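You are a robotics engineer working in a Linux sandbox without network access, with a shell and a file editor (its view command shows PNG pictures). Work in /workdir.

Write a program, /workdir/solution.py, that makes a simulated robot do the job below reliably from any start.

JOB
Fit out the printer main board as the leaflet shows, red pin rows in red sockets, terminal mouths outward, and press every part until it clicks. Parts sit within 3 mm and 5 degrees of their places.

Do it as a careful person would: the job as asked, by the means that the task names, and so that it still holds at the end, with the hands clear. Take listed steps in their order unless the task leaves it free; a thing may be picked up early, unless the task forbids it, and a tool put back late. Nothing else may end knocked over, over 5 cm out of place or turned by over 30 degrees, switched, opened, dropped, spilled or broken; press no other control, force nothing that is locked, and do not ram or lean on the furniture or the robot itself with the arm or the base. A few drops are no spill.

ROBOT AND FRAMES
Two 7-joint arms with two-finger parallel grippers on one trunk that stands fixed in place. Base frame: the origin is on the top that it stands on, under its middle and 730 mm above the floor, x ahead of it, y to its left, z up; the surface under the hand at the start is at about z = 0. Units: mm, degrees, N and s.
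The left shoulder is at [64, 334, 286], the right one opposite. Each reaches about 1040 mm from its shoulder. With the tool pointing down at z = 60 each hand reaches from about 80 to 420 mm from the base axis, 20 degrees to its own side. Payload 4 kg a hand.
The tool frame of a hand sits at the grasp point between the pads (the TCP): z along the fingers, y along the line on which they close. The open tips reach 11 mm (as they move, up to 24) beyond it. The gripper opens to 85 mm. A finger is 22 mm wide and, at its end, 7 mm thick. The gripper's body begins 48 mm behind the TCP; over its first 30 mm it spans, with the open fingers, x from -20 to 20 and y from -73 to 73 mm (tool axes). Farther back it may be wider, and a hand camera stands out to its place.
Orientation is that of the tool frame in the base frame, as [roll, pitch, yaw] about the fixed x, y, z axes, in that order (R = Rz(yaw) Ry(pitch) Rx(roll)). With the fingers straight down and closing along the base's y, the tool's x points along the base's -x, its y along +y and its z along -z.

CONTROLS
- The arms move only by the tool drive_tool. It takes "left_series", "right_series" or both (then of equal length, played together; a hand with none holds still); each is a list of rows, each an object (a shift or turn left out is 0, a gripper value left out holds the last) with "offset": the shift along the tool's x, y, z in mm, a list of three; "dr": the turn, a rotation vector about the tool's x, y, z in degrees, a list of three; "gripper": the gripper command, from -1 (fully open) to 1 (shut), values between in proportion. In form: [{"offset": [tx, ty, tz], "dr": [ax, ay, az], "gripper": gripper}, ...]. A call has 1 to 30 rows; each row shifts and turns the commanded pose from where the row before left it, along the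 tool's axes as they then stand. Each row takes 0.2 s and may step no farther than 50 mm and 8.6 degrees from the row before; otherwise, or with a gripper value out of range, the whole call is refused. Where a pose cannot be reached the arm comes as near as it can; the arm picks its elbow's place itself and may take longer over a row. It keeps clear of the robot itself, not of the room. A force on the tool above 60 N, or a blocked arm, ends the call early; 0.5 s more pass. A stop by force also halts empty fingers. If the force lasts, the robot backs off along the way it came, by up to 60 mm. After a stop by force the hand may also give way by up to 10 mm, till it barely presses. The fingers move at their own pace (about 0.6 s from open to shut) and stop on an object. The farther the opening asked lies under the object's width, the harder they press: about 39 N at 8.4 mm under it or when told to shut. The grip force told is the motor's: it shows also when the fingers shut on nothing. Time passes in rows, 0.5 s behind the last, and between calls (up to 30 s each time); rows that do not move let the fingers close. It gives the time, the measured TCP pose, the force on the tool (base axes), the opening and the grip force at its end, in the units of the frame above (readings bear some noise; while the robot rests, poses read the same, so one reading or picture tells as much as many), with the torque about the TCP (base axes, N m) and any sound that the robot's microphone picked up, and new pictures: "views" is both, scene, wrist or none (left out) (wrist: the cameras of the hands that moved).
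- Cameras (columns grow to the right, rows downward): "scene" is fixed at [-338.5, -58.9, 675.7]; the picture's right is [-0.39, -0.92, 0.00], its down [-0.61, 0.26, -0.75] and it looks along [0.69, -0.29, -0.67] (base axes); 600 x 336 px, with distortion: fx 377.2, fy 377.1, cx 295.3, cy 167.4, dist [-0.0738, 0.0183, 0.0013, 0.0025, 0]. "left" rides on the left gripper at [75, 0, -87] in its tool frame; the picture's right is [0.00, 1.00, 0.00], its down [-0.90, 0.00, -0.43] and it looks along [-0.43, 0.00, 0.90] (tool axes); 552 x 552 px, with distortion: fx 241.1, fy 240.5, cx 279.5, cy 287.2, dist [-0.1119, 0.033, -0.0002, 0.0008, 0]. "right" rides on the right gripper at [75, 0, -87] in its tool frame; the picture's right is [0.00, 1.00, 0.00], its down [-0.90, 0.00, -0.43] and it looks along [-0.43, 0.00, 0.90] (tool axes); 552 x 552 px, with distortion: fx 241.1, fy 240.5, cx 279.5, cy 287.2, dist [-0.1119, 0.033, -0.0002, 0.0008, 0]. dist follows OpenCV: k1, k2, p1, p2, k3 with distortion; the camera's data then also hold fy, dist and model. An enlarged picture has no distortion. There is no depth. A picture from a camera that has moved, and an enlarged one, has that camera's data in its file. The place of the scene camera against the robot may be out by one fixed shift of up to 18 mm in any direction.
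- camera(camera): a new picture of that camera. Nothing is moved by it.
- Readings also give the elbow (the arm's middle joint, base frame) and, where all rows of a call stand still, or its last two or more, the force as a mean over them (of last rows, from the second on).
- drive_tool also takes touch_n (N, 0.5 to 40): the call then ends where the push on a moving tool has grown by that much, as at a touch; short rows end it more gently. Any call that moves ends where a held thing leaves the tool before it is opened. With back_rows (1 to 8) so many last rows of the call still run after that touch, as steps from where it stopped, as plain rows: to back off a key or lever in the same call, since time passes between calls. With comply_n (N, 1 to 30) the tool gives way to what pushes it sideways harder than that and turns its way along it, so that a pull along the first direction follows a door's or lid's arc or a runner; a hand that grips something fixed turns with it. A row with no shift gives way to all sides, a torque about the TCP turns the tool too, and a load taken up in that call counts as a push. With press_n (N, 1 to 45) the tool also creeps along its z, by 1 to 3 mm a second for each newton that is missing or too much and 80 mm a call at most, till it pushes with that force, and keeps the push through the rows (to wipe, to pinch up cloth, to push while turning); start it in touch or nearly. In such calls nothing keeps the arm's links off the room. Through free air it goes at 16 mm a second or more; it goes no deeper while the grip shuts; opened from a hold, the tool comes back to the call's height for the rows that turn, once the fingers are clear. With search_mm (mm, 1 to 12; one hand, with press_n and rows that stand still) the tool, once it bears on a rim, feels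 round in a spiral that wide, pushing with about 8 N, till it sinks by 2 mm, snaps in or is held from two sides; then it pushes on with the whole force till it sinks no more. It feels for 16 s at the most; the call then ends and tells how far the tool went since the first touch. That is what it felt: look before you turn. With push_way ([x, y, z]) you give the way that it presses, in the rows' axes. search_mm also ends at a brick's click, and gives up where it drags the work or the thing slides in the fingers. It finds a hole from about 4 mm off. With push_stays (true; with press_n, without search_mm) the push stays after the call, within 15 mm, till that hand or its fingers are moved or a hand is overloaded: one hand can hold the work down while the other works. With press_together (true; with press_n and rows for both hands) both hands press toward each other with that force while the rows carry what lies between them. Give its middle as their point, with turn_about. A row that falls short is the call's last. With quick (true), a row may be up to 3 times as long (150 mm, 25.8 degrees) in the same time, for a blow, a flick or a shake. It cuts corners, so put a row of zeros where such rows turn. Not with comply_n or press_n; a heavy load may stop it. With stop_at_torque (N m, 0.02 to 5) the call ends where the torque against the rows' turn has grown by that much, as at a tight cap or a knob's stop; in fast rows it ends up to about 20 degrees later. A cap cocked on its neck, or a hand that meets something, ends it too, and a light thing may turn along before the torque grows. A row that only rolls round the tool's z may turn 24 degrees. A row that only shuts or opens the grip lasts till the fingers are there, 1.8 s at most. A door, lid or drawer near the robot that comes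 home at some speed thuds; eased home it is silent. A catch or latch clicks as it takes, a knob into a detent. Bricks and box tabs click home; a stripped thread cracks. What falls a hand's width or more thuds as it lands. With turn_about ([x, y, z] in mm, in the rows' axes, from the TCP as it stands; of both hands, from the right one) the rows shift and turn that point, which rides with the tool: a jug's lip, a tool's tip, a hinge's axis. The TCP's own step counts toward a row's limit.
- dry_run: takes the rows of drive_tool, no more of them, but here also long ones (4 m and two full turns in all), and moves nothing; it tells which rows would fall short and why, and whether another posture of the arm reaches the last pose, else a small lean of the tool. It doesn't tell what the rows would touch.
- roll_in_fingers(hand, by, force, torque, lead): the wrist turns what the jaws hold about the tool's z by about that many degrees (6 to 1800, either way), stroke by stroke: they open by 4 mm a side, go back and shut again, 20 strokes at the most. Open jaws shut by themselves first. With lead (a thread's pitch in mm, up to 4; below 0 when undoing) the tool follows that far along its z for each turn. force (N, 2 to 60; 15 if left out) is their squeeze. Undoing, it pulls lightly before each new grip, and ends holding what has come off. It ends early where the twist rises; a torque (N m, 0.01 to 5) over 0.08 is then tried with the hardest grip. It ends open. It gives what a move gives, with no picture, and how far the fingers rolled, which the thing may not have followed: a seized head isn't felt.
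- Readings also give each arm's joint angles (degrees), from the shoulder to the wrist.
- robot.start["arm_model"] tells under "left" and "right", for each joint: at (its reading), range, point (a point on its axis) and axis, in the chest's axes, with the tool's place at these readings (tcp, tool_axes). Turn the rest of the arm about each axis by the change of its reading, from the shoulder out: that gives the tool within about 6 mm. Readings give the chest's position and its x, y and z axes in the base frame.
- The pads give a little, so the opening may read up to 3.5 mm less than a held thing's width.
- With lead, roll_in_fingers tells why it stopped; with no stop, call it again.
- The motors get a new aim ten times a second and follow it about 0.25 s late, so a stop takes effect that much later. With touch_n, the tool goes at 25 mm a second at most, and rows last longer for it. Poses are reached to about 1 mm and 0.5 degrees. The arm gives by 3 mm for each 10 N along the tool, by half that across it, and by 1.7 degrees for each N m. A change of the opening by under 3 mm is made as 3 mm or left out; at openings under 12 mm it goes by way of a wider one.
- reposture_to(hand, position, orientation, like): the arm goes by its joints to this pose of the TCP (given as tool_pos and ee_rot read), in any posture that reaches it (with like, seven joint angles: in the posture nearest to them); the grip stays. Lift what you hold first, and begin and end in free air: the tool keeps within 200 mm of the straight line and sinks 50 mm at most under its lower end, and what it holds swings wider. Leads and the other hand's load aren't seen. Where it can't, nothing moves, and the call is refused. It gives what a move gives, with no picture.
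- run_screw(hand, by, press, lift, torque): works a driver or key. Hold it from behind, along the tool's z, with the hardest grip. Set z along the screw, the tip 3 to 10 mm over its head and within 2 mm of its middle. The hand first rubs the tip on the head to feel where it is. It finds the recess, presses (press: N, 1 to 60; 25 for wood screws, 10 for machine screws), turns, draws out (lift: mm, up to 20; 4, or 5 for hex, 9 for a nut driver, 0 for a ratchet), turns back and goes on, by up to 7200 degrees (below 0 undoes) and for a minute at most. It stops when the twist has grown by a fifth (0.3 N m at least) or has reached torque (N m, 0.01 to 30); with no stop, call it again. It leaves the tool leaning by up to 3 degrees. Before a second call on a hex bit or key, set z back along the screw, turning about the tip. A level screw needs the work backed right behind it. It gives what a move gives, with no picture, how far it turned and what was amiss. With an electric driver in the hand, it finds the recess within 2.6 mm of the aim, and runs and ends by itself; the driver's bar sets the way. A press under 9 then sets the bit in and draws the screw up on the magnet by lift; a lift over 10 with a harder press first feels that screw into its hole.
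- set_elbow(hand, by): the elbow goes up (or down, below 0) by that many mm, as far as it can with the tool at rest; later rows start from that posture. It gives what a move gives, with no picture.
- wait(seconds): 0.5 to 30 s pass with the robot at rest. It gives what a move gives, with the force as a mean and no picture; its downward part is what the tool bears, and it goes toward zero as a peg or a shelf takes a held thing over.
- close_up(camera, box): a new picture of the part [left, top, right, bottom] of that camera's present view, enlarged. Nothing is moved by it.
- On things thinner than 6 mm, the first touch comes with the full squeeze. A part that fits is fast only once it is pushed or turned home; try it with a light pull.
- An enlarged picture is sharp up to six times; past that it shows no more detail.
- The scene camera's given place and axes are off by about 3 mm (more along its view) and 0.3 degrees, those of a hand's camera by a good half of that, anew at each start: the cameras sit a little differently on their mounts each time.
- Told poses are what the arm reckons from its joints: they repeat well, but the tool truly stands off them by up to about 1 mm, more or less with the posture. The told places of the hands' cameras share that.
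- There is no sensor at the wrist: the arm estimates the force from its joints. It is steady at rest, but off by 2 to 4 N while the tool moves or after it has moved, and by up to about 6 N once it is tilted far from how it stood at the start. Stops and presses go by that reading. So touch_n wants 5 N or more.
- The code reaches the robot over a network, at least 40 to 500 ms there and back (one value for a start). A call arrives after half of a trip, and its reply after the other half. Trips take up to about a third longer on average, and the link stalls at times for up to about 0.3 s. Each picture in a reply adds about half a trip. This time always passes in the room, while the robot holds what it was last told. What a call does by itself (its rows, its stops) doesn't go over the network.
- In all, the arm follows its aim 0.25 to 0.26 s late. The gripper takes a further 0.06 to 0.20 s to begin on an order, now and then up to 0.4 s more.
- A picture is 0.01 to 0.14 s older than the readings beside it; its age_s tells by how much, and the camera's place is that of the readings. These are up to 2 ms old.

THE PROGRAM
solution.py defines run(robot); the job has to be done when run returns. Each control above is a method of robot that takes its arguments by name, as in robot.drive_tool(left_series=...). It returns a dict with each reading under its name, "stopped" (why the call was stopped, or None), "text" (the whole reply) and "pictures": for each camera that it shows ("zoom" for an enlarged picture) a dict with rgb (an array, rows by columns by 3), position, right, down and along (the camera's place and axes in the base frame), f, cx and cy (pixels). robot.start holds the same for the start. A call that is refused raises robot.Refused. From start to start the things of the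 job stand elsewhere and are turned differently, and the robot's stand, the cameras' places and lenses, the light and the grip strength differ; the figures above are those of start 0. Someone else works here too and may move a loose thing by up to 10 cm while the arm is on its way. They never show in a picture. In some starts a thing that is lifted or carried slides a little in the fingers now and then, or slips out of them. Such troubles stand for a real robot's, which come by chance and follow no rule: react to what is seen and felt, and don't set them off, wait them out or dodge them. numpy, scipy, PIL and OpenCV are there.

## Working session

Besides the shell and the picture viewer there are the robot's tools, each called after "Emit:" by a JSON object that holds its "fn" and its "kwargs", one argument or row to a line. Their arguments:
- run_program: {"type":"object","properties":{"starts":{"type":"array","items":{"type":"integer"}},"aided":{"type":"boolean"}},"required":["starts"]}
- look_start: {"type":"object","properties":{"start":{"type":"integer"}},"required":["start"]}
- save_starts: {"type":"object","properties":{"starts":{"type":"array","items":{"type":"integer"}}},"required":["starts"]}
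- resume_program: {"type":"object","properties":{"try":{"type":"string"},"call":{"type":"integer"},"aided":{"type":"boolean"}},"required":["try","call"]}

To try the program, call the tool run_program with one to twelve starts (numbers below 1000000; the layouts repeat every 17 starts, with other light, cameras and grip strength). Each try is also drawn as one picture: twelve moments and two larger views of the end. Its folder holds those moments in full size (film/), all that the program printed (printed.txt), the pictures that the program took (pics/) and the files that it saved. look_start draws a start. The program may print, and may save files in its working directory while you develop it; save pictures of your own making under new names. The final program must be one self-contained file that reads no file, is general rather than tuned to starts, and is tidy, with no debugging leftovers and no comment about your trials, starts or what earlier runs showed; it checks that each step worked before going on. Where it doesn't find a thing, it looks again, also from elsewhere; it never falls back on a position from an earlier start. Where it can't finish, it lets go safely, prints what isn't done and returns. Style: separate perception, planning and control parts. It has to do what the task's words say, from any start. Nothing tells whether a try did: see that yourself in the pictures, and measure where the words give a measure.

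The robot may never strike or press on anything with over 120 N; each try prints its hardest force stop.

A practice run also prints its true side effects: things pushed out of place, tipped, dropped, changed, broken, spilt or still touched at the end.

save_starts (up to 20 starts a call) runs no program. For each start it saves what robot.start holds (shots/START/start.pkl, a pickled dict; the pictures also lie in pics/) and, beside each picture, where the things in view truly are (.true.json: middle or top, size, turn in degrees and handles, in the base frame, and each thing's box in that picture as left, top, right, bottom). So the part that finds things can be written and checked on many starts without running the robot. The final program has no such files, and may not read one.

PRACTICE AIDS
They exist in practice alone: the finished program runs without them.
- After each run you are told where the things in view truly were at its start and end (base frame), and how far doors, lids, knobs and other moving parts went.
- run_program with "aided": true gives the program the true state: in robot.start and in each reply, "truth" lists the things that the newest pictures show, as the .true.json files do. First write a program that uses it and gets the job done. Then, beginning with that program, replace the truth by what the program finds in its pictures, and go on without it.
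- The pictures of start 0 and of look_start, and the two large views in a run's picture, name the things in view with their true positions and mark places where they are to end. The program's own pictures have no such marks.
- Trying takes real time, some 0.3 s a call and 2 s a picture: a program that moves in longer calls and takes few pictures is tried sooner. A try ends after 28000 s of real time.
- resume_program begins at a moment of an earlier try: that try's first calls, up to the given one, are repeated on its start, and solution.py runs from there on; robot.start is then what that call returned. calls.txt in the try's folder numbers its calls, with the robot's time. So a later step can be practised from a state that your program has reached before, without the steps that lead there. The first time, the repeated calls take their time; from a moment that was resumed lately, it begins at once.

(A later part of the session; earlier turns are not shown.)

```bash
cd /workdir; cat src/20_view.py src/27_find.py | head -330; cat dev/log.py dev/st.py
```

```text
# ======================================================================
# Perception: pictures and colours
# ======================================================================

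# colour: hue, its spread, least saturation, least brightness
HUES = {RED: (0, 11, 0.32, 0.07), ORANGE: (23.5, 11.5, 0.28, 0.08), YELLOW: (50, 11, 0.36, 0.20),
        GOLD: (42, 14, 0.33, 0.08), LIME: (129, 12, 0.28, 0.07), GREEN: (140, 22, 0.17, 0.04),
        BLUE: (217, 14, 0.50, 0.08), NAVY: (225, 16, 0.34, 0.08)}


def ramp(value, middle, width):
    return np.clip((value - middle) / width + 0.5, 0, 1)


class View:
    """A picture without distortion, with the pose of the camera that took it."""

    def __init__(self, rgb, f, cx, cy, told, mount_error, opening):
        self.rgb, self.f, self.centre = rgb, float(f), np.array([cx, cy], float)
        self.told, self.opening = told, opening
        self.tool = told @ inverse(CAMERA_MOUNT)
        self.fingers = finger_boxes(opening).grown(0.4).at(self.tool)
        self.arms = self.fingers    # all of the robot that may show
        self.correct(mount_error)

    def correct(self, mount_error):
        self.pose = self.told @ mount_error
        self.eye = self.pose[:3, 3]

    def local(self, points):
        return (np.asarray(points, float) - self.eye) @ self.pose[:3, :3]

    def project(self, points):
        p = self.local(points)
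        return self.centre + self.f * p[..., :2] / np.maximum(p[..., 2:], 1e-3)

    def rays(self, pixels):
        xy = (np.asarray(pixels, float) - self.centre) / self.f
        return unit(np.concatenate([xy, np.ones(xy.shape[:-1] + (1,))], axis=-1) @ self.pose[:3, :3].T)

    def on_level(self, pixels, z):
        """Where the pixels' rays meet the level z."""
        rays = self.rays(pixels)
        return self.eye + rays * ((z - self.eye[2]) / np.minimum(rays[..., 2:], -1e-3))

    def inside(self, pixels, border=0):
        rows, columns = self.rgb.shape[:2]
        u, v = pixels[..., 0], pixels[..., 1]
        return (u >= border) & (v >= border) & (u <= columns - 1 - border) & (v <= rows - 1 - border)

    def scale(self, point):
        """Pixels to the millimetre at a point."""
        return self.f / self.local(point)[..., 2]

    def covered(self, boxes):
        """Mask of the pixels that boxes in front of the camera cover."""
        rows, columns = self.rgb.shape[:2]
        pixels = np.stack(np.meshgrid(np.arange(1, columns, 3), np.arange(1, rows, 3)), axis=-1)
        rays = self.rays(pixels.reshape(-1, 2))
        mask = np.zeros(len(rays), bool)
        for i, (middle, half) in enumerate(zip(boxes.middle - self.eye, boxes.half)):
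            toward = np.nonzero((rays @ middle) ** 2 >= middle @ middle - half @ half)[0]
            mask[toward] |= np.isfinite(boxes[[i]].entries(self.eye, rays[toward])[:, 0])
        return cv2.resize(mask.reshape(pixels.shape[:2]).astype(np.uint8), (columns, rows), interpolation=cv2.INTER_NEAREST) > 0

    def smooth(self):
        """The picture with less grain, and with its light parts at a standard brightness."""
        picture = cv2.GaussianBlur(self.rgb.astype(np.float32) / 255, (0, 0), 0.7)
        return picture * np.float32(np.clip(0.75 / np.percentile(picture[::4, ::4].max(axis=2), 80), 0.85, 1.5))

    def sample(self, picture, points):
        """A picture's values where points in space show, and whether they show in it at all."""
        pixels = self.project(points)
        shown = self.inside(pixels) & (self.local(points)[..., 2] > 10)
        u, v = np.moveaxis(np.where(shown[..., None], pixels + 0.5, 0).astype(int), -1, 0)
        return picture[v, u], shown


def likeness(rgb, colour):
    """From 0 to 1, how much each pixel looks like a colour."""
    hsv = cv2.cvtColor(np.ascontiguousarray(rgb, np.float32).reshape(-1, 1, 3), cv2.COLOR_RGB2HSV)
    hue, saturation, value = np.moveaxis(hsv.reshape(np.shape(rgb)), -1, 0)
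    if colour in HUES:
        middle, spread, pale, dark = HUES[colour]
        if colour in (ORANGE, YELLOW):
            hue = hue - 20 * (value - 0.65)     # these turn yellower in bright light
        off = np.abs((hue - middle + 180) % 360 - 180)
        return ramp(-off, -spread, 6) * ramp(saturation, pale, 0.16) * ramp(value, dark, dark)
    if colour == BLACK:
        return ramp(-value, -0.40, 0.16) * ramp(-saturation * value, -0.09, 0.06)
    return ramp(-saturation, -0.24, 0.12) * ramp(value, 0.3 if colour == GREY else 0.42, 0.2)


def camera_pose(picture):
    axes = np.stack([picture["right"], picture["down"], picture["along"]], axis=1)
    return frame(Rotation.from_matrix(axes).as_matrix(), picture["position"])




class Sighting:
    """A thing of a kind at a fitted pose, judged by its colours and its edges."""

    def __init__(self, kind, fit, evidence, blockers=Boxes()):
        self.kind, self.pose, self.support = kind, fit.pose, fit.support
        scores, shares = np.array([e.verdict(fit.pose, blockers) for e in evidence]).T
        self.score = scores.sum()
        self.match = float(np.mean(shares[np.isfinite(shares)])) if np.isfinite(shares).any() else 0.0
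        self.merit = max(self.score, 1) * fit.support ** 1.5
        self.clear = True           # whether it stands out from its twins

    @property
    def credible(self):
        return self.match > 0.6 and self.support > 0.38

    @property
    def sure(self):
        return self.match > 0.65 and self.support > 0.56

    @property
    def as_expected(self):
        """Less proof is needed for a thing that is where it should be."""
        return self.support > 0.25 and self.match > 0.35 and self.match + self.support > 0.85


def recognise(kind, views, place, others=Boxes()):
    """The best sighting of a kind of thing near a place; other things are neither it nor see-through."""
    shape = kind.shape
    evidence = [Evidence(view, shape, place, others.grown(0.5)) for view in views]
    reaches = (min(shape.radius / 5, 5), min(shape.radius / 7, 3), 1.5, 1, 0.6, 0.4)

    def sighted(T):
        return Sighting(kind, Fit(shape, T, views, reaches, others), evidence)

    def best_of(poses, *earlier):
        return max([*map(sighted, poses), *earlier], key=lambda sighting: sighting.merit)

    best = best_of(rough_poses(kind, evidence, place))
    if best.match > 0.55 and not best.sure:
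        best = best_of(resting_poses(kind, evidence, place), best)
    for degrees in (25, 15):
        if best.match > 0.55 and best.support > 0.25 and not best.sure:
            middle = apply(best.pose, shape.middle)
            best = best_of([nudged(best.pose, np.append(np.zeros(3), np.radians(degrees) * axis), middle)
                            for axis in spread_directions(10)], best)
    for twin in kind.twins:
        pair = sorted([best, sighted(best.pose @ twin)], key=lambda sighting: -sighting.merit)
        if np.allclose(twin[:3, 2], Z):
            pair.sort(key=lambda sighting: -sighting.score)
            pair[0].clear = pair[0].score - pair[1].score > 20
        best = pair[0]
    return best


def track(kind, T, view, axes, sway, others):
    """A thing as one view shows it near the pose T, from which it may have slid and turned in a plane.

    The plane's normal is the last of the axes; the sway is how far the thing is commonly off along each of them,
    and by how many degrees it tips out of the plane.
    """
    shape, middle = kind.shape, apply(T, kind.shape.middle)
    evidence = Evidence(view, shape, middle)

    def sighted(start, millimetres, degrees):
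        both = np.kron(np.eye(2), axes)
        prior = T, both @ weight_of(millimetres, (sway[3], sway[3], degrees)) @ both.T
        return Sighting(kind, Fit(shape, start, [view], (2.2, 1.3, 0.7, 0.4), others, prior), [evidence], others)

    near = sighted(T, sway[:3], 4)
    slides = np.array(list(itertools.product(*[np.linspace(-1, 1, 13)] * 2, np.linspace(-1, 1, 11))))
    spins = Rotation.from_rotvec(np.outer(slides[:, 2] * min(9 / shape.radius, 0.6), axes[:, 2])).as_matrix()
    places = middle + 9 * slides[:, :2] @ axes[:, :2].T
    scores = scored([evidence], [evidence.blurred(0.9)], spins @ T[:3, :3], places)
    best = np.argmax(scores - 0.1 * np.abs(scores.max()) * np.sum(slides ** 2, axis=1))
    if near.sure and np.abs(slides[best]).max() < 0.25:
        return near
    far = sighted(frame(spins[best]) @ moved(T, places[best] @ spins[best] - middle), (6, 6, sway[2]), 20)
    return far if far.credible and far.merit > 1.25 * near.merit else near


def lined_up(shape, T, view, reach, others=Boxes()):
    """The pose T, shifted across a view to where the shape's colours fit best."""
    middle = apply(T, shape.middle)
    evidence = Evidence(view, shape, middle, others)
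    steps = np.linspace(-reach, reach, 21)
    shifts = np.array(list(itertools.product(steps, steps))) @ aligning(Z, middle - view.eye)[:, :2].T
    scores = evidence.scores(evidence.blurred(reach / 8), np.tile(T[:3, :3], (len(shifts), 1, 1)), middle + shifts)
    return moved(T, shifts[np.argmax(scores)])


def calibrate(views, T):
    """From views of the main board by one hand, that camera's mount error and the board's pose."""
    shape, error = BOARD.shape, np.eye(4)
    for reach in (8, 3):
        fits = [Fit(shape, lined_up(shape, T, view, reach), [view], (3, 2, 1, 0.6, 0.4),
                    prior=(T, weight_of(5, (1, 1, 2)))) for view in views]
        error = mount_error(shape, views, fits)
        for view in views:
            view.correct(error)
        joint = Fit(shape, T, views, (3, 1.5, 0.8, 0.4))
        T = joint.pose
    return error, joint


# ======================================================================
# Perception: the bench as a whole
# ======================================================================

def find_work_board(views):
    """The pose whose outline follows the work board's wooden rim best, and the share of it that does."""
    length, width, height = WORK_BOARD_SIZE
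    u, v = np.meshgrid(np.arange(-80, 800.0), np.arange(-300, 330.0))
    total, count = np.zeros(u.shape, np.float32), np.zeros(u.shape, np.float32)
    for view in views:
        red, green, blue = np.moveaxis(view.smooth, -1, 0)
        warmth = (red - blue) / (red + green + blue + 0.1)
        warmth = np.maximum(warmth, np.median(warmth[green > 0.5]) - 0.01)
        rim = np.minimum(cv2.morphologyEx(warmth, cv2.MORPH_TOPHAT, np.ones((11, 11))) / 0.04, 1)
        values, shown = view.sample(rim, on_bench(u, v, height - 1))
        shown &= ~view.sample(view.covered(view.arms), on_bench(u, v, height))[0]
        total, count = total + values * shown, count + shown
    rim = total / np.maximum(count, 1)
    along, across = np.linspace(-0.5, 0.5, 60) * length, np.linspace(-0.5, 0.5, 40) * width
    outline = np.array([(x, side * width / 2) for x in along for side in (-1, 1)]
                       + [(side * length / 2, y) for y in across for side in (-1, 1)])
    best = np.array([350, 10, 0.0])
    for blur, reach, degrees in ((2.5, np.arange(-120, 121, 4), np.arange(-20, 20.1, 1)),
                                 (1.2, np.arange(-5, 5.1, 0.5), np.arange(-1, 1.01, 0.1))):
        picture, found = cv2.GaussianBlur(rim, (0, 0), blur), []
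        middles = best[:2] + np.array(list(itertools.product(reach, reach)))
        for yaw in best[2] + degrees:
            cells = middles[:, None] + outline @ turn(Z, yaw)[:2, :2].T - (u[0, 0], v[0, 0])
            votes = cv2.remap(picture, cells.astype(np.float32), None, cv2.INTER_LINEAR).mean(axis=1)
            found.append((votes.max(), *middles[votes.argmax()], yaw))
        share, *best = max(found)
        best = np.array(best)
    return BENCH @ frame(turn(Z, best[2]), (*best[:2], 0)), share


def find_leaflet(views):
    """The middle of the leaflet's foot as a pose, and how well two views agree on it.

    They agree on the sheet's sloping plane, and its two lowest drawings lie evenly about its middle.
    """
    width, height = LEAFLET_SIZE
    slope = turn(X, -LEAFLET_LEAN) @ Z

    def details(blur):
        found = []
        for view in views:
            grey, known = view.smooth.mean(axis=2), ~view.covered(view.arms.grown(3))
            detail = cv2.GaussianBlur(grey, (0, 0), blur) - cv2.GaussianBlur(grey, (0, 0), 3 * blur)
            found.append(np.tanh(detail / 0.03) * known)
        return found

    def agreement(pictures, T, xs, step):
        points = apply(T, xs[:, None, None] * X + np.arange(15, height, step)[:, None] * slope)
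        return np.prod([np.multiply(*view.sample(picture, points)) for view, picture in zip(views, pictures)], axis=0)

    best = (150.0, 0.0)
    for blur, step, shifts, degrees in ((4, 12, np.arange(-130, 151, 6), np.arange(-36, 37, 2)),
                                        (1.5, 6, np.arange(-8, 8.1, 1), np.arange(-2, 2.1, 0.25))):
        pictures, xs = details(blur), np.arange(-260, 261, step)
        best = max(itertools.product(best[0] + shifts, best[1] + degrees),
                   key=lambda at: agreement(pictures, BENCH @ frame(turn(Z, at[1]), (380, at[0], 0)), xs, step).sum())
    T, xs = BENCH @ frame(turn(Z, best[1]), (380, best[0], 0)), np.arange(-450, 451, 2)
    foot_row = agreement(pictures, T, xs, 2)[:, :36].mean(axis=1)
    drawings = np.exp(-((np.abs(xs) - width / 4) / 50) ** 4)
    fits = np.convolve(foot_row, drawings / drawings.sum(), "same")
    return T @ shift(xs[fits.argmax()]), fits.max()


def leaflet_boxes(T):
    width, height = LEAFLET_SIZE
    sheet = Boxes.spanning([(-width / 2 - 12, width / 2 + 12, -3, 40, -10, height + 5)])
    return (sheet.at(frame(turn(X, -LEAFLET_LEAN))) + Boxes.spanning([(-width / 2 - 12, width / 2 + 12, 130, 200, 0, 220)])).at(T)


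class Lead:
    """A patch of colour that no known thing accounts for."""

    def __init__(self, colour, place, area, purity):
        self.colour, self.place, self.area = colour, place, area
        self.strength = area * purity


LEAST_AREA = {NAVY: 25, RED: 14, YELLOW: 40, LIME: 50, ORANGE: 50, BLACK: 450}


def find_leads(view, known, colour):
    """The patches of a colour in a view that lie on the bench and outside the known boxes."""
    like, chroma, leads = likeness(view.smooth, colour), np.ptp(view.smooth, axis=2), []
    if colour == NAVY:
        like = np.maximum(like, likeness(view.smooth, BLUE))
    mask = ((like > 0.6) & ~view.covered(view.arms + known)).astype(np.uint8)
    if colour in (BLACK, LIME):
        mask = cv2.morphologyEx(mask, cv2.MORPH_OPEN, np.ones((5, 5)))
    count, labels, sizes, centres = cv2.connectedComponentsWithStats(mask)
    purity = np.maximum(0.12 - chroma, 0) if colour == BLACK else chroma
    purities = np.bincount(labels.ravel(), purity.ravel() ** 2, count) / np.maximum(sizes[:, cv2.CC_STAT_AREA], 1)
    for pixels, centre, purity in zip(sizes[1:, cv2.CC_STAT_AREA], centres[1:], purities[1:]):
        place = view.on_level(centre, 16)
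        area = pixels / view.scale(place) ** 2
        u, v, _ = apply(inverse(BENCH), place)
        if area > LEAST_AREA[colour] and -150 < u < 780 and -330 < v < WALL_CLEAR_TO:
            leads.append(Lead(colour, place, area, purity))
    return leads


def densest_place(red):
    """The middle of the densest group of red patches, which the main board's sockets make."""
    if not red:
        return None
    places, areas = np.array([lead.place for lead in red]), np.array([lead.area for lead in red])
    near = np.linalg.norm(places[:, None] - places, axis=2) < 65
    group = near[np.argmax(near @ areas)]
    return np.average(places[group], axis=0, weights=areas[group])




"""dev logging helpers"""
import sys; sys.path.insert(0,'/workdir/dev')
import lib
from lib import *
import pickle,time
np.set_printoptions(precision=1,suppress=True,linewidth=170)
NAMES={'stepper driver':'stepper driver','radio module':'radio module','red fuse':'board fuse','yellow fuse':'board fuse','green terminal':'terminal block','orange terminal':'terminal block','fan bridge':'fan bridge','fan':'driver fan','main board':'printer main board','work board':'small work board'}
class Tap:
    def __init__(s,link):
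        s.link=link; s.truth=link.robot.start.get('truth') or []; s.n=0; call=link.call
        def call2(c,**k):
            r=call(c,**k); s.n+=1
            if r.get('truth'): s.truth=r['truth']
            return r
        link.call=call2
    def err(s,kind,T):
        m=apply(T,kind.shape.middle); c=[t for t in s.truth if t['name']==NAMES[kind.name]]
        if not c: return 'no truth'
        t=min(c,key=lambda t:np.linalg.norm(m-t['centre']))
        return 'err %s tilt %.0f/%d'%(m-t['centre'],np.degrees(np.arccos(np.clip(T[2,2],-1,1))),t['tilt'])
def bench(p): return apply(inverse(BENCH),p).round()
class Trace:
    """writes every call to trace.txt"""
    def __init__(s,crew,name='trace.txt'):
        s.f=open(name,'w'); link=crew.link; call=link.call; s.n=0; s.crew=crew; s.t0=time.time(); s.texts=open('texts.txt','w')
        def call2(c,**k):
            r=call(c,**k); s.n+=1
            h=k.get('hand') or k.get('camera') or ('left' if 'left_series' in k else 'right')
            rows=k.get(h+'_series'); what=''
            if rows: what='%d rows %s g%s'%(len(rows),np.round(np.sum([x.get('offset',[0,0,0]) for x in rows],axis=0),2),[round(x['gripper'],2) for x in rows if 'gripper' in x])
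            opts={a:b for a,b in k.items() if a not in('left_series','right_series','hand','position','orientation','like','camera')}
            R=link.readings
            s.f.write('%d t%.1f r%.0f %s %s %s %s -> p%s F%s gap %.1f %s\n'%(s.n,R['t'],time.time()-s.t0,c[:9],h[0],what,opts or '',np.array(R[h+'_tool_pos']),np.array(R[h+'_contact_force']),R[h+'_finger_gap'],'' if c=='close_up' else r.get('stopped') or ''))
            extra={a:b for a,b in r.items() if not a.startswith(('left','right','chest')) and a not in('t','text','pictures','stopped','truth')}
            if extra: s.f.write('    %s\n'%extra)
            s.texts.write('--- %d\n%s\n'%(s.n,r['text'])); s.f.flush(); s.texts.flush()
            return r
        link.call=call2
    def say(s,*a): s.f.write('  # '+' '.join(str(x) for x in a)+'\n'); s.f.flush()
def pose6(T): return '%s %s'%(np.round(T[:3,3],2).tolist(),np.round(Rotation.from_matrix(T[:3,:3]).as_rotvec(degrees=True),1).tolist())
def restore(robot,s,run='013'):
    from st import state
    st,w=state(s,run); w.things+=[Thing(STAND,w.the(WORK_BOARD).pose@shift(*p)) for p in STAND_PLACES]
    c=Crew(robot,w)
    for h,a in c.arms.items(): a.mount_error,a.offsets=st['arms'][h]; a.aim=a.pose
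    return w,c
from vw import *
KINDS={k.name:k for k in KIT+[BOARD,WORK_BOARD]}
def state(s,run='013'):
    st=pickle.load(open(f'/workdir/runs/{run}_start{s}/state.pkl','rb')); w=World(); w.leaflet=st['leaflet']; w.unexplored=Boxes.spanning([(-900,900,-900,900,0,36)])
    for n,T,vs in st['things']:
        t=Thing(KINDS[n],T); t.views=vs; w.things.append(t)
    return st,w
```

```bash
cd /workdir; cat src/25_fit.py src/07_shape.py
```

```text
# ======================================================================
# Perception: the pose of a known shape
# ======================================================================

WORTH = {BLACK: (1, 1.2), GREY: (0.1, 0.6), WHITE: (0.2, 1)}     # of a pixel that has, or lacks, such a common colour


def nudged(T, step, about):
    """The pose T, shifted by step[:3] and turned by the rotation vector step[3:] about a point."""
    R = Rotation.from_rotvec(step[3:]).as_matrix()
    return frame(R, step[:3] + about - R @ about) @ T


class Evidence:
    """For each pixel of a view near a place, how much it speaks for each colour of a shape."""

    def __init__(self, view, shape, place, others=Boxes()):
        self.view, self.shape = view, shape
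        self.scale = float(view.scale(place))
        self.grain = max(1.0, self.scale * shape.radius / 50)
        self.corner = view.project(place) - 100 * self.grain
        grid = (self.corner + np.stack(np.meshgrid(np.arange(201), np.arange(201)), -1) * self.grain).astype(np.float32)
        rgb = cv2.remap(cv2.GaussianBlur(view.smooth, (0, 0), self.grain / 3), grid, None, cv2.INTER_LINEAR)
        hidden = view.covered(view.fingers + others)
        known = cv2.remap((~hidden).astype(np.uint8), grid, None, cv2.INTER_NEAREST) > 0
        known[[0, -1]] = known[:, [0, -1]] = False
        self.weights = np.zeros((WHITE + 1, 201, 201), np.float32)
        self.likeness = np.zeros((WHITE + 1, 201, 201), np.float32)
        for colour in set(shape.colours):
            like = likeness(rgb, colour)
            for_it, against = WORTH.get(colour, (2, 2))
            self.likeness[colour] = np.where(known, like, np.nan)
            self.weights[colour] = known * (like * for_it - (1 - like) * against)

    def blurred(self, millimetres):
        sigma = millimetres * self.scale / self.grain
        return np.array([cv2.GaussianBlur(w, (0, 0), sigma) if w.any() else w for w in self.weights])

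    def patch(self, colour, place, radius):
        """The pixel in the middle of a colour's patch of about a radius near a place, and the patch's area."""
        like, cells = np.nan_to_num(self.likeness[colour]), np.stack(np.meshgrid(np.arange(201), np.arange(201)), -1)
        middle, cell = (self.view.project(place) - self.corner) / self.grain, self.grain / self.scale
        for _ in range(8):
            mass = like * (np.linalg.norm(cells - middle, axis=2) * cell < radius) + 1e-9
            middle = np.tensordot(mass, cells, 2) / mass.sum()
        return self.corner + middle * self.grain, mass.sum() * cell ** 2

    def showing(self, rotations, places):
        """How large each point of the shape's skin shows, for many rotations and places."""
        _, areas, _, shows = self.shape.skin
        toward = (unit(self.view.eye - places)[..., None, :] @ rotations)[:, 0].astype(np.float32)
        return np.maximum(toward @ areas.T.astype(np.float32), 0) * shows[np.argmax(toward @ DIRECTIONS.T, axis=1)]

    def scores(self, weights, rotations, places):
        """How well the shape explains the view, for many rotations and places of its middle."""
        points, _, colours, _ = self.shape.skin
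        view, seen = self.view, self.showing(rotations, places)
        R = (view.pose[:3, :3].T @ rotations).astype(np.float32)
        middle = view.local(places).astype(np.float32)
        p = R @ (points - self.shape.middle).T.astype(np.float32) + middle[..., None]
        scale = np.float32(view.f) / np.maximum(p[:, 2], 10)
        u, v = (np.clip((p[:, i] * scale + np.float32(view.centre[i] - self.corner[i])) / np.float32(self.grain) + 0.5,
                        0, 200).astype(np.int32) for i in (0, 1))
        return np.sum(weights.ravel()[(colours * 201 + v) * 201 + u] * seen * scale ** 2, axis=1) / self.scale ** 2

    def verdict(self, T, blockers):
        """The exact score of one pose, and the share of its visible surface that has the right colour."""
        cells = np.stack(np.meshgrid(np.arange(201), np.arange(201)), -1).reshape(-1, 2)
        pixels = self.corner + cells * self.grain
        near = np.linalg.norm(pixels - self.view.project(apply(T, self.shape.middle)), axis=1)
        some = near < self.shape.radius * self.scale * 1.1
        cells, rays = cells[some], self.view.rays(pixels[some])
        ranges, colours = self.shape.first_hits(apply(inverse(T), self.view.eye), rays @ T[:3, :3])
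        hit = colours != OPEN
        if len(blockers):
            hit[hit] = blockers.entries(self.view.eye, rays[hit]).min(axis=1) > ranges[hit] - 0.8
        index = colours[hit], cells[hit, 1], cells[hit, 0]
        like = self.likeness[index]
        like = like[np.isfinite(like)]
        return self.weights[index].sum() * (self.grain / self.scale) ** 2, like.mean() if len(like) > 30 else np.nan


def centred_on(colour, shape, evidence, rotations, place):
    """For each rotation, where the shape's middle is if its colour makes the patch that is seen near a place."""
    points, _, colours, _ = shape.skin
    own = points[colours == colour] - shape.middle
    radius = 1.1 * np.linalg.norm(own - own.mean(axis=0), axis=1).max()
    A, b = np.eye(3) * 0.01, np.tile(place * 0.01, (len(rotations), 1))
    for e in evidence:
        pixel, area = e.patch(colour, place, radius)
        if area > 6:
            seen = e.showing(rotations, place)[:, colours == colour] + 1e-6
            offsets = (rotations @ (seen @ own / seen.sum(axis=1, keepdims=True))[..., None])[..., 0]
            across = np.eye(3) - np.outer(*[e.view.rays(pixel)] * 2)
            A, b = A + across, b + (e.view.eye - offsets) @ across
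    return b @ np.linalg.inv(A)


def scored(evidence, weights, R, p):
    """How well a shape explains all views, for many rotations and places of its middle."""
    return np.concatenate([sum(e.scores(w, R[i:i + 600], p[i:i + 600]) for e, w in zip(evidence, weights))
                           for i in range(0, len(R), 600)])


def distinct(kind, R, p, score, count, degrees):
    """The best of some rotations and places that differ from each other."""
    kept, left = [], np.argsort(-score)
    while len(kept) < count and len(left):
        kept.append(left[0])
        nearness = np.einsum("nij,kij->nk", R[left], R[left[0]] @ np.array(kind.alike)).max(axis=1)
        apart = np.linalg.norm(p[left] - p[left[0]], axis=1) > kind.shape.radius / 3
        left = left[(nearness < 1 + 2 * np.cos(np.radians(degrees))) | apart]
    return R[kept], p[kept], score[kept]


def placed(kind, evidence, rotations, place):
    """Some rotations, each with the places of the middle that the kind's colours suggest, and their scores."""
    R = np.tile(rotations, (len(kind.marks), 1, 1))
    p = np.concatenate([centred_on(colour, kind.shape, evidence, rotations, place) for colour in kind.marks])
    return R, p, scored(evidence, [e.blurred(kind.shape.radius / 10) for e in evidence], R, p)


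def resting_poses(kind, evidence, place):
    """The few poses of a thing that lies on one of its sides which explain the views' colours best."""
    rotations = np.concatenate([UPRIGHT @ aligning(rest, Z) for rest in kind.rests])
    R, p, _ = distinct(kind, *placed(kind, evidence, rotations, place), 10, 25)
    return [frame(r, middle - r @ kind.shape.middle) for r, middle in zip(R, p)]


def rough_poses(kind, evidence, place):
    """The few poses of a thing that lies in any way which explain the views' colours best."""
    random, shape = np.random.default_rng(2), kind.shape
    size, slack = shape.radius, 0.9 + shape.radius / 22
    R, p, score = placed(kind, evidence, kind.ways, place)
    for count, apart, blur, rounds in ((48, 17, size / 14, ((slack, 7), (slack / 2, 7), (slack / 3, 5))),
                                       (14, 20, size / 30, ((0.8, 5), (0.5, 4), (0.4, 3), (0.3, 2), (0.2, 1.5)))):
        R, p, score = distinct(kind, R, p, score, count, apart)
        weights, tries, rows = [e.blurred(blur) for e in evidence], 40, np.arange(len(R))
        for step, degrees in rounds:
            shifts = random.normal(0, step, (len(R), tries, 3))
            spins = random.normal(0, np.radians(degrees), (len(R), tries, 3))
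            shifts[:, 0] = spins[:, 0] = 0

            def varied(shifts, spins):
                turned = Rotation.from_rotvec(spins.reshape(-1, 3)).as_matrix().reshape(len(R), -1, 3, 3) @ R[:, None]
                places = p[:, None] + shifts
                scores = scored(evidence, weights, turned.reshape(-1, 3, 3), places.reshape(-1, 3))
                return turned, places, scores.reshape(len(R), -1)

            order = np.argsort(-varied(shifts, spins)[2], axis=1)
            picks = [[a[rows[:, None], order[:, :n]].mean(axis=1) for n in (1, 3, 8)] for a in (shifts, spins)]
            turned, places, scores = varied(*(np.stack(pick, axis=1) for pick in picks))
            best = scores.argmax(axis=1)
            R, p, score = turned[rows, best], places[rows, best], scores[rows, best]
    R, p, score = distinct(kind, R, p, score, 5, 15)
    return [frame(r, middle - r @ shape.middle) for r, middle in zip(R, p)]


class Outline:
    """The edges of a shape that should show in a view, and where they are found."""

    def __init__(self, shape, T, view, reach, blockers):
        eye = apply(inverse(T), view.eye)
        points = apply(T, shape.edge_points)
        pixels = view.project(points)
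        along = (view.project(points + 0.1 * shape.edge_ways @ T[:3, :3].T) - pixels) * 10
        sight = shape.edge_probes - eye
        distance = np.linalg.norm(sight, axis=1)
        i = np.nonzero(view.inside(pixels, 6) & (np.linalg.norm(along, axis=1) > 0.25 * view.scale(points)))[0]
        i = i[shape.first_hits(eye, unit(sight[i]))[0] > distance[i]]
        if len(blockers):
            i = i[blockers.entries(view.eye, unit(points[i] - view.eye)).min(axis=1) > distance[i] - 0.8]
        self.expected, self.view = len(i), view
        self.points, self.weights = np.zeros((0, 3)), np.zeros(0)
        if not len(i):
            return
        pixels, along = pixels[i], unit(along[i])
        across = along[:, ::-1] * (1, -1)
        sides = [shape.first_hits(eye, view.rays(pixels + way * across) @ T[:3, :3])[1] for way in (-1.5, 1.5)]
        weights = np.where(sides[0] == sides[1], 0.3, 1.0)
        weights *= np.where((sides[0] == GOLD) | (sides[1] == GOLD), 0.2 if reach < 1 else 0.01, 1)
        offsets, quality = self.search(view.smooth, pixels, along, across, sides, weights,
                                       max(reach * float(np.median(view.scale(points[i]))), 1.5))
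        self.expected = weights.sum()
        found = quality > 0
        self.points, self.across = shape.edge_points[i[found]], across[found]
        self.pixels, self.weights = (pixels + offsets[:, None] * across)[found], (weights * quality)[found]

    @staticmethod
    def search(picture, pixels, along, across, sides, weights, reach):
        """For each edge point, the offset of the step in colour that fits it best, and how well."""
        steps = np.arange(-np.ceil(reach) - 2.5, np.ceil(reach) + 2.6, 0.5)
        line = pixels[:, None] + steps[:, None] * across[:, None]
        profile = sum(cv2.remap(picture, (line + k * along[:, None]).astype(np.float32), None, cv2.INTER_LINEAR,
                                borderMode=cv2.BORDER_REPLICATE) for k in (-1.5, 0, 1.5)) / 3
        root = np.sqrt(profile + 0.05)
        slope = np.linalg.norm(root[:, 4:] - root[:, :-4], axis=2)[:, 1:-1]
        middle = slope[:, 1:-1]
        quality = (middle >= slope[:, 2:]) * (middle > slope[:, :-2]) * ramp(middle, 0.055, 0.07)
        ends = profile[:, :-8], profile[:, 8:]
        for own, other, here, there in ((*sides, *ends), (*sides[::-1], *ends[::-1])):
            for colour in set(own) - {OPEN}:
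                rows = own == colour
                doubt = 0.1 if colour in HUES and colour != GREEN else 0.4
                quality[rows] *= doubt + (1 - doubt) * likeness(here[rows], colour)
                rows &= (other != colour) & (colour in HUES)
                if rows.any():
                    quality[rows] *= 1 - 0.7 * likeness(there[rows], colour)
        worth, steps = quality * np.sqrt(middle), steps[4:-4]
        shifts = np.array(list(itertools.product(np.linspace(-reach, reach, 13), repeat=2)))
        near = np.max(worth[:, None] * np.exp(-((steps - steps[:, None]) / max(reach / 4, 0.7)) ** 2), axis=2)
        columns = np.clip(np.round((across @ shifts.T - steps[0]) * 2), 0, len(steps) - 1).astype(int)
        votes = weights @ np.take_along_axis(near, columns, axis=1)
        common = across @ shifts[np.argmax(votes * np.exp(-np.sum(shifts ** 2, axis=1) / (3 * reach) ** 2))]
        best = np.argmax(worth * np.exp(-((steps - common[:, None]) / max(reach * 0.7, 1.5)) ** 2), axis=1)
        rows = np.arange(len(best))
        a, b, c = (slope[rows, best + k] for k in range(3))
        return steps[best] + np.clip(0.25 * (a - c) / np.minimum(a - 2 * b + c, -1e-9), -0.3, 0.3), quality[rows, best]

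    def misfit(self, T):
        """The points at a pose, their misses in mm, and the ways in which these grow."""
        view, points = self.view, apply(T, self.points)
        local = view.local(points)
        misses = np.sum((view.project(points) - self.pixels) * self.across, axis=1) * local[:, 2] / view.f
        depthwise = -np.sum(self.across * local[:, :2], axis=1) / local[:, 2]
        return points, misses, np.column_stack([self.across, depthwise]) @ view.pose[:3, :3].T

    def equations(self, T, about, tolerance):
        """Normal equations for a small step of the pose about a point."""
        if len(self.points) < 4:
            return np.zeros((6, 6)), np.zeros(6)
        points, misses, ways = self.misfit(T)
        blur = np.hypot(0.05, 0.4 / np.median(self.view.scale(points)))
        weights = self.weights / (1 + (misses / max(tolerance, blur)) ** 2) ** 2
        weights *= min(1.0, 20 / weights.sum()) / blur ** 2
        J = np.hstack([ways, np.cross(points - about, ways)])
        return J.T @ (J * weights[:, None]), -J.T @ (misses * weights)

    def support(self, T):
        """The share of the expected edges that is found in place."""
        if len(self.points) < 4:
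            return 0.0
        points, misses, _ = self.misfit(T)
        limit = np.hypot(0.2, 1.2 / self.view.scale(points))
        return float(np.sum(self.weights / (1 + (misses / limit) ** 4)) / self.expected)


def weight_of(millimetres, degrees):
    """The 6 x 6 weight of a step of a pose that is known to so much along and about each axis."""
    return np.diag(np.concatenate([np.broadcast_to(millimetres, 3), np.radians(np.broadcast_to(degrees, 3))]) ** -2.0)


def step_between(Ta, Tb, point):
    """The step from one pose to another about a point that rides with them."""
    return np.concatenate([apply(Tb, point) - apply(Ta, point),
                           Rotation.from_matrix(Tb[:3, :3] @ Ta[:3, :3].T).as_rotvec()])


def view_weight(view, place, radius, astray):
    """How far one view can be trusted at best: its place may be astray, and a thing's size tells little of its range."""
    spread = np.linalg.inv(weight_of(astray, np.hypot(0.12, 6 / radius)))
    spread[:3, :3] += np.outer(*[(place - view.eye) * 0.2 / radius] * 2)
    return np.linalg.inv(spread)


class Fit:
    """A pose fitted to the edges in some views, with its weight and the share of the edges that agree.

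    Each view may see the thing a small step off the common pose. A prior is a pose with the weight of a step
    away from it.
    """

    def __init__(self, shape, T, views, reaches=(1.2, 0.7, 0.4), blockers=Boxes(), prior=None):
        about = apply(T, shape.middle)
        trusts = [view_weight(view, about, shape.radius, 0.2 if len(views) == 1 else 0.5) for view in views]
        asides, seeming = np.zeros((len(views), 6)), [T] * len(views)
        for reach in reaches:
            outlines = [Outline(shape, own, view, reach, view.fingers + blockers) for view, own in zip(views, seeming)]
            for tolerance in (reach, reach / 2, reach / 3):
                H, g = map(np.array, zip(*(outline.equations(own, about, tolerance) for outline, own in zip(outlines, seeming))))
                g = g[..., None] + H @ asides[..., None]
                loose = np.linalg.inv(H + trusts)
                self.weight = A = np.sum(H - H @ loose @ H, axis=0)
                b = np.sum(g - H @ loose @ g, axis=0)[:, 0]
                if prior is not None:
                    A, b = A + prior[1], b + prior[1] @ step_between(T, prior[0], shape.middle)
                step = np.linalg.solve(A + weight_of(4 * reach, np.degrees(4 * reach / shape.radius)), b)
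                T, asides = nudged(T, step, about), (loose @ (g - H @ step[:, None]))[..., 0]
                about = apply(T, shape.middle)
                seeming = [nudged(T, aside, about) for aside in asides]
        expected = [outline.expected for outline in outlines]
        found = [outline.support(own) for outline, own in zip(outlines, seeming)]
        self.pose, self.support = T, float(np.dot(found, expected) / max(sum(expected), 8))


def mount_error(shape, views, fits):
    """How a hand's camera sits off its told place, from the poses that one thing seems to have in its views."""
    seeming = [view.told @ inverse(view.pose) @ fit.pose for view, fit in zip(views, fits)]
    middle = apply(seeming[0], shape.middle)
    A, b = np.zeros((12, 12)), np.zeros(12)
    A[:6, :6], A[6:, 6:] = weight_of(50, 20), weight_of(1.7, 0.2)
    for view, fit, T in zip(views, fits, seeming):
        R, weight = view.pose[:3, :3], fit.weight * ramp(fit.support, 0.25, 0.15)
        J = np.hstack([np.eye(6), -np.block([[R, np.cross(R.T, middle - view.eye).T], [np.zeros((3, 3)), R]])])
        A, b = A + J.T @ weight @ J, b + J.T @ weight @ step_between(seeming[0], T, shape.middle)
    return nudged(np.eye(4), np.linalg.solve(A, b)[6:], np.zeros(3))
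OPEN = -1
RED, ORANGE, YELLOW, GOLD, LIME, GREEN, BLUE, NAVY, BLACK, GREY, WHITE = range(11)


def spread_directions(count):
    """Directions spread evenly over the sphere."""
    z = 1 - (2 * np.arange(count) + 1) / count
    around = np.arange(count) * np.pi * (3 - np.sqrt(5))
    return np.stack([np.sqrt(1 - z ** 2) * np.cos(around), np.sqrt(1 - z ** 2) * np.sin(around), z], axis=1)


DIRECTIONS = spread_directions(150)


class Shape:
    """A rigid thing made of coloured boxes, with sample points on its edges and faces.

    A piece is (colour, x0, x1, y0, y1, z0, z1); the edges of vague pieces are not looked for.
    """

    def __init__(self, sharp, vague=(), spacing=1.0, skin_points=560):
        pieces, self.skin_points = list(sharp) + list(vague), skin_points
        self.colours = np.array([piece[0] for piece in pieces])
        self.boxes = Boxes.spanning([piece[1:] for piece in pieces])
        corners = self.boxes.corners()
        self.low, self.high = corners.min(axis=0), corners.max(axis=0)
        self.middle = (self.low + self.high) / 2
        self.radius = float(np.linalg.norm(corners - self.middle, axis=1).max())
        self.sample_edges(len(sharp), spacing)

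    def colour_at(self, points):
        """The colour of the piece that holds each point, or OPEN."""
        inside = self.boxes.distances(points) == 0
        return np.where(inside.any(axis=1), self.colours[inside.argmax(axis=1)], OPEN)

    def first_hits(self, eye, directions):
        """Range and colour of what rays from the eye meet, all in the shape's frame."""
        entries = self.boxes.entries(eye, directions)
        ranges = entries.min(axis=1)
        return ranges, np.where(np.isfinite(ranges), self.colours[entries.argmin(axis=1)], OPEN)

    def sample_edges(self, count, spacing):
        rows = []
        for box, axis, b, c in itertools.product(range(count), range(3), (-1, 1), (-1, 1)):
            n = int(round(2 * self.boxes.half[box, axis] / spacing))
            rows += [(box, axis, *np.roll([(2 * i + 1) / n - 1, b, c], axis)) for i in range(n)]
        rows = np.array(rows)
        box, axis = rows[:, 0].astype(int), rows[:, 1].astype(int)
        points = self.boxes.middle[box] + rows[:, 2:] * self.boxes.half[box]
        around = np.stack([b * np.eye(3)[(axis + 1) % 3] + c * np.eye(3)[(axis + 2) % 3]
                           for b, c in ((1, 1), (1, -1), (-1, -1), (-1, 1))], axis=1)
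        seen = self.colour_at(points[:, None] + 0.004 * around).reshape(-1, 4)
        free = seen == OPEN
        one_colour = np.where(free, 99, seen).min(axis=1) == seen.max(axis=1)
        real = free.any(axis=1) & ~((free.sum(axis=1) == 2) & one_colour)
        self.edge_points, self.edge_ways = points[real], np.eye(3)[axis[real]]
        self.edge_probes = (points + 0.03 * unit((around * free[..., None]).sum(axis=1)))[real]
        self.edge_source = rows[real]

    def skin(self):
        """Points spread over the surface: places, area vectors, colours, and from where each shows."""
        count, half = self.skin_points, self.boxes.half
        areas = np.repeat(4 * half.prod(axis=1, keepdims=True) / half, 2, axis=1).ravel()
        shares = areas ** 0.8 / np.sum(areas ** 0.8)
        face = np.searchsorted(np.cumsum(shares), (np.arange(count) + 0.5) / count)
        box, normals = face // 6, np.eye(3)[face % 6 // 2] * (face % 2 * 2 - 1)[:, None]
        steps = (np.arange(count)[:, None] * [0.8191725, 0.6710436, 0.5497005] + 0.4) % 1 * 2 - 1
        points = self.boxes.middle[box] + np.where(normals != 0, normals, steps) * half[box]
        bare = self.colour_at(points + 0.01 * normals) == OPEN
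        points, normals, colours = points[bare], normals[bare], self.colours[box[bare]]
        shows = []
        for eye in self.middle + DIRECTIONS * 12 * self.radius:
            sight = points + 0.02 * normals - eye
            hidden = self.first_hits(eye, unit(sight))[0] < np.linalg.norm(sight, axis=1)
            shows.append(~hidden | (np.sum(sight * normals, axis=1) > 0))
        return points, normals * (areas / shares / count)[face[bare], None], colours, np.array(shows)
```

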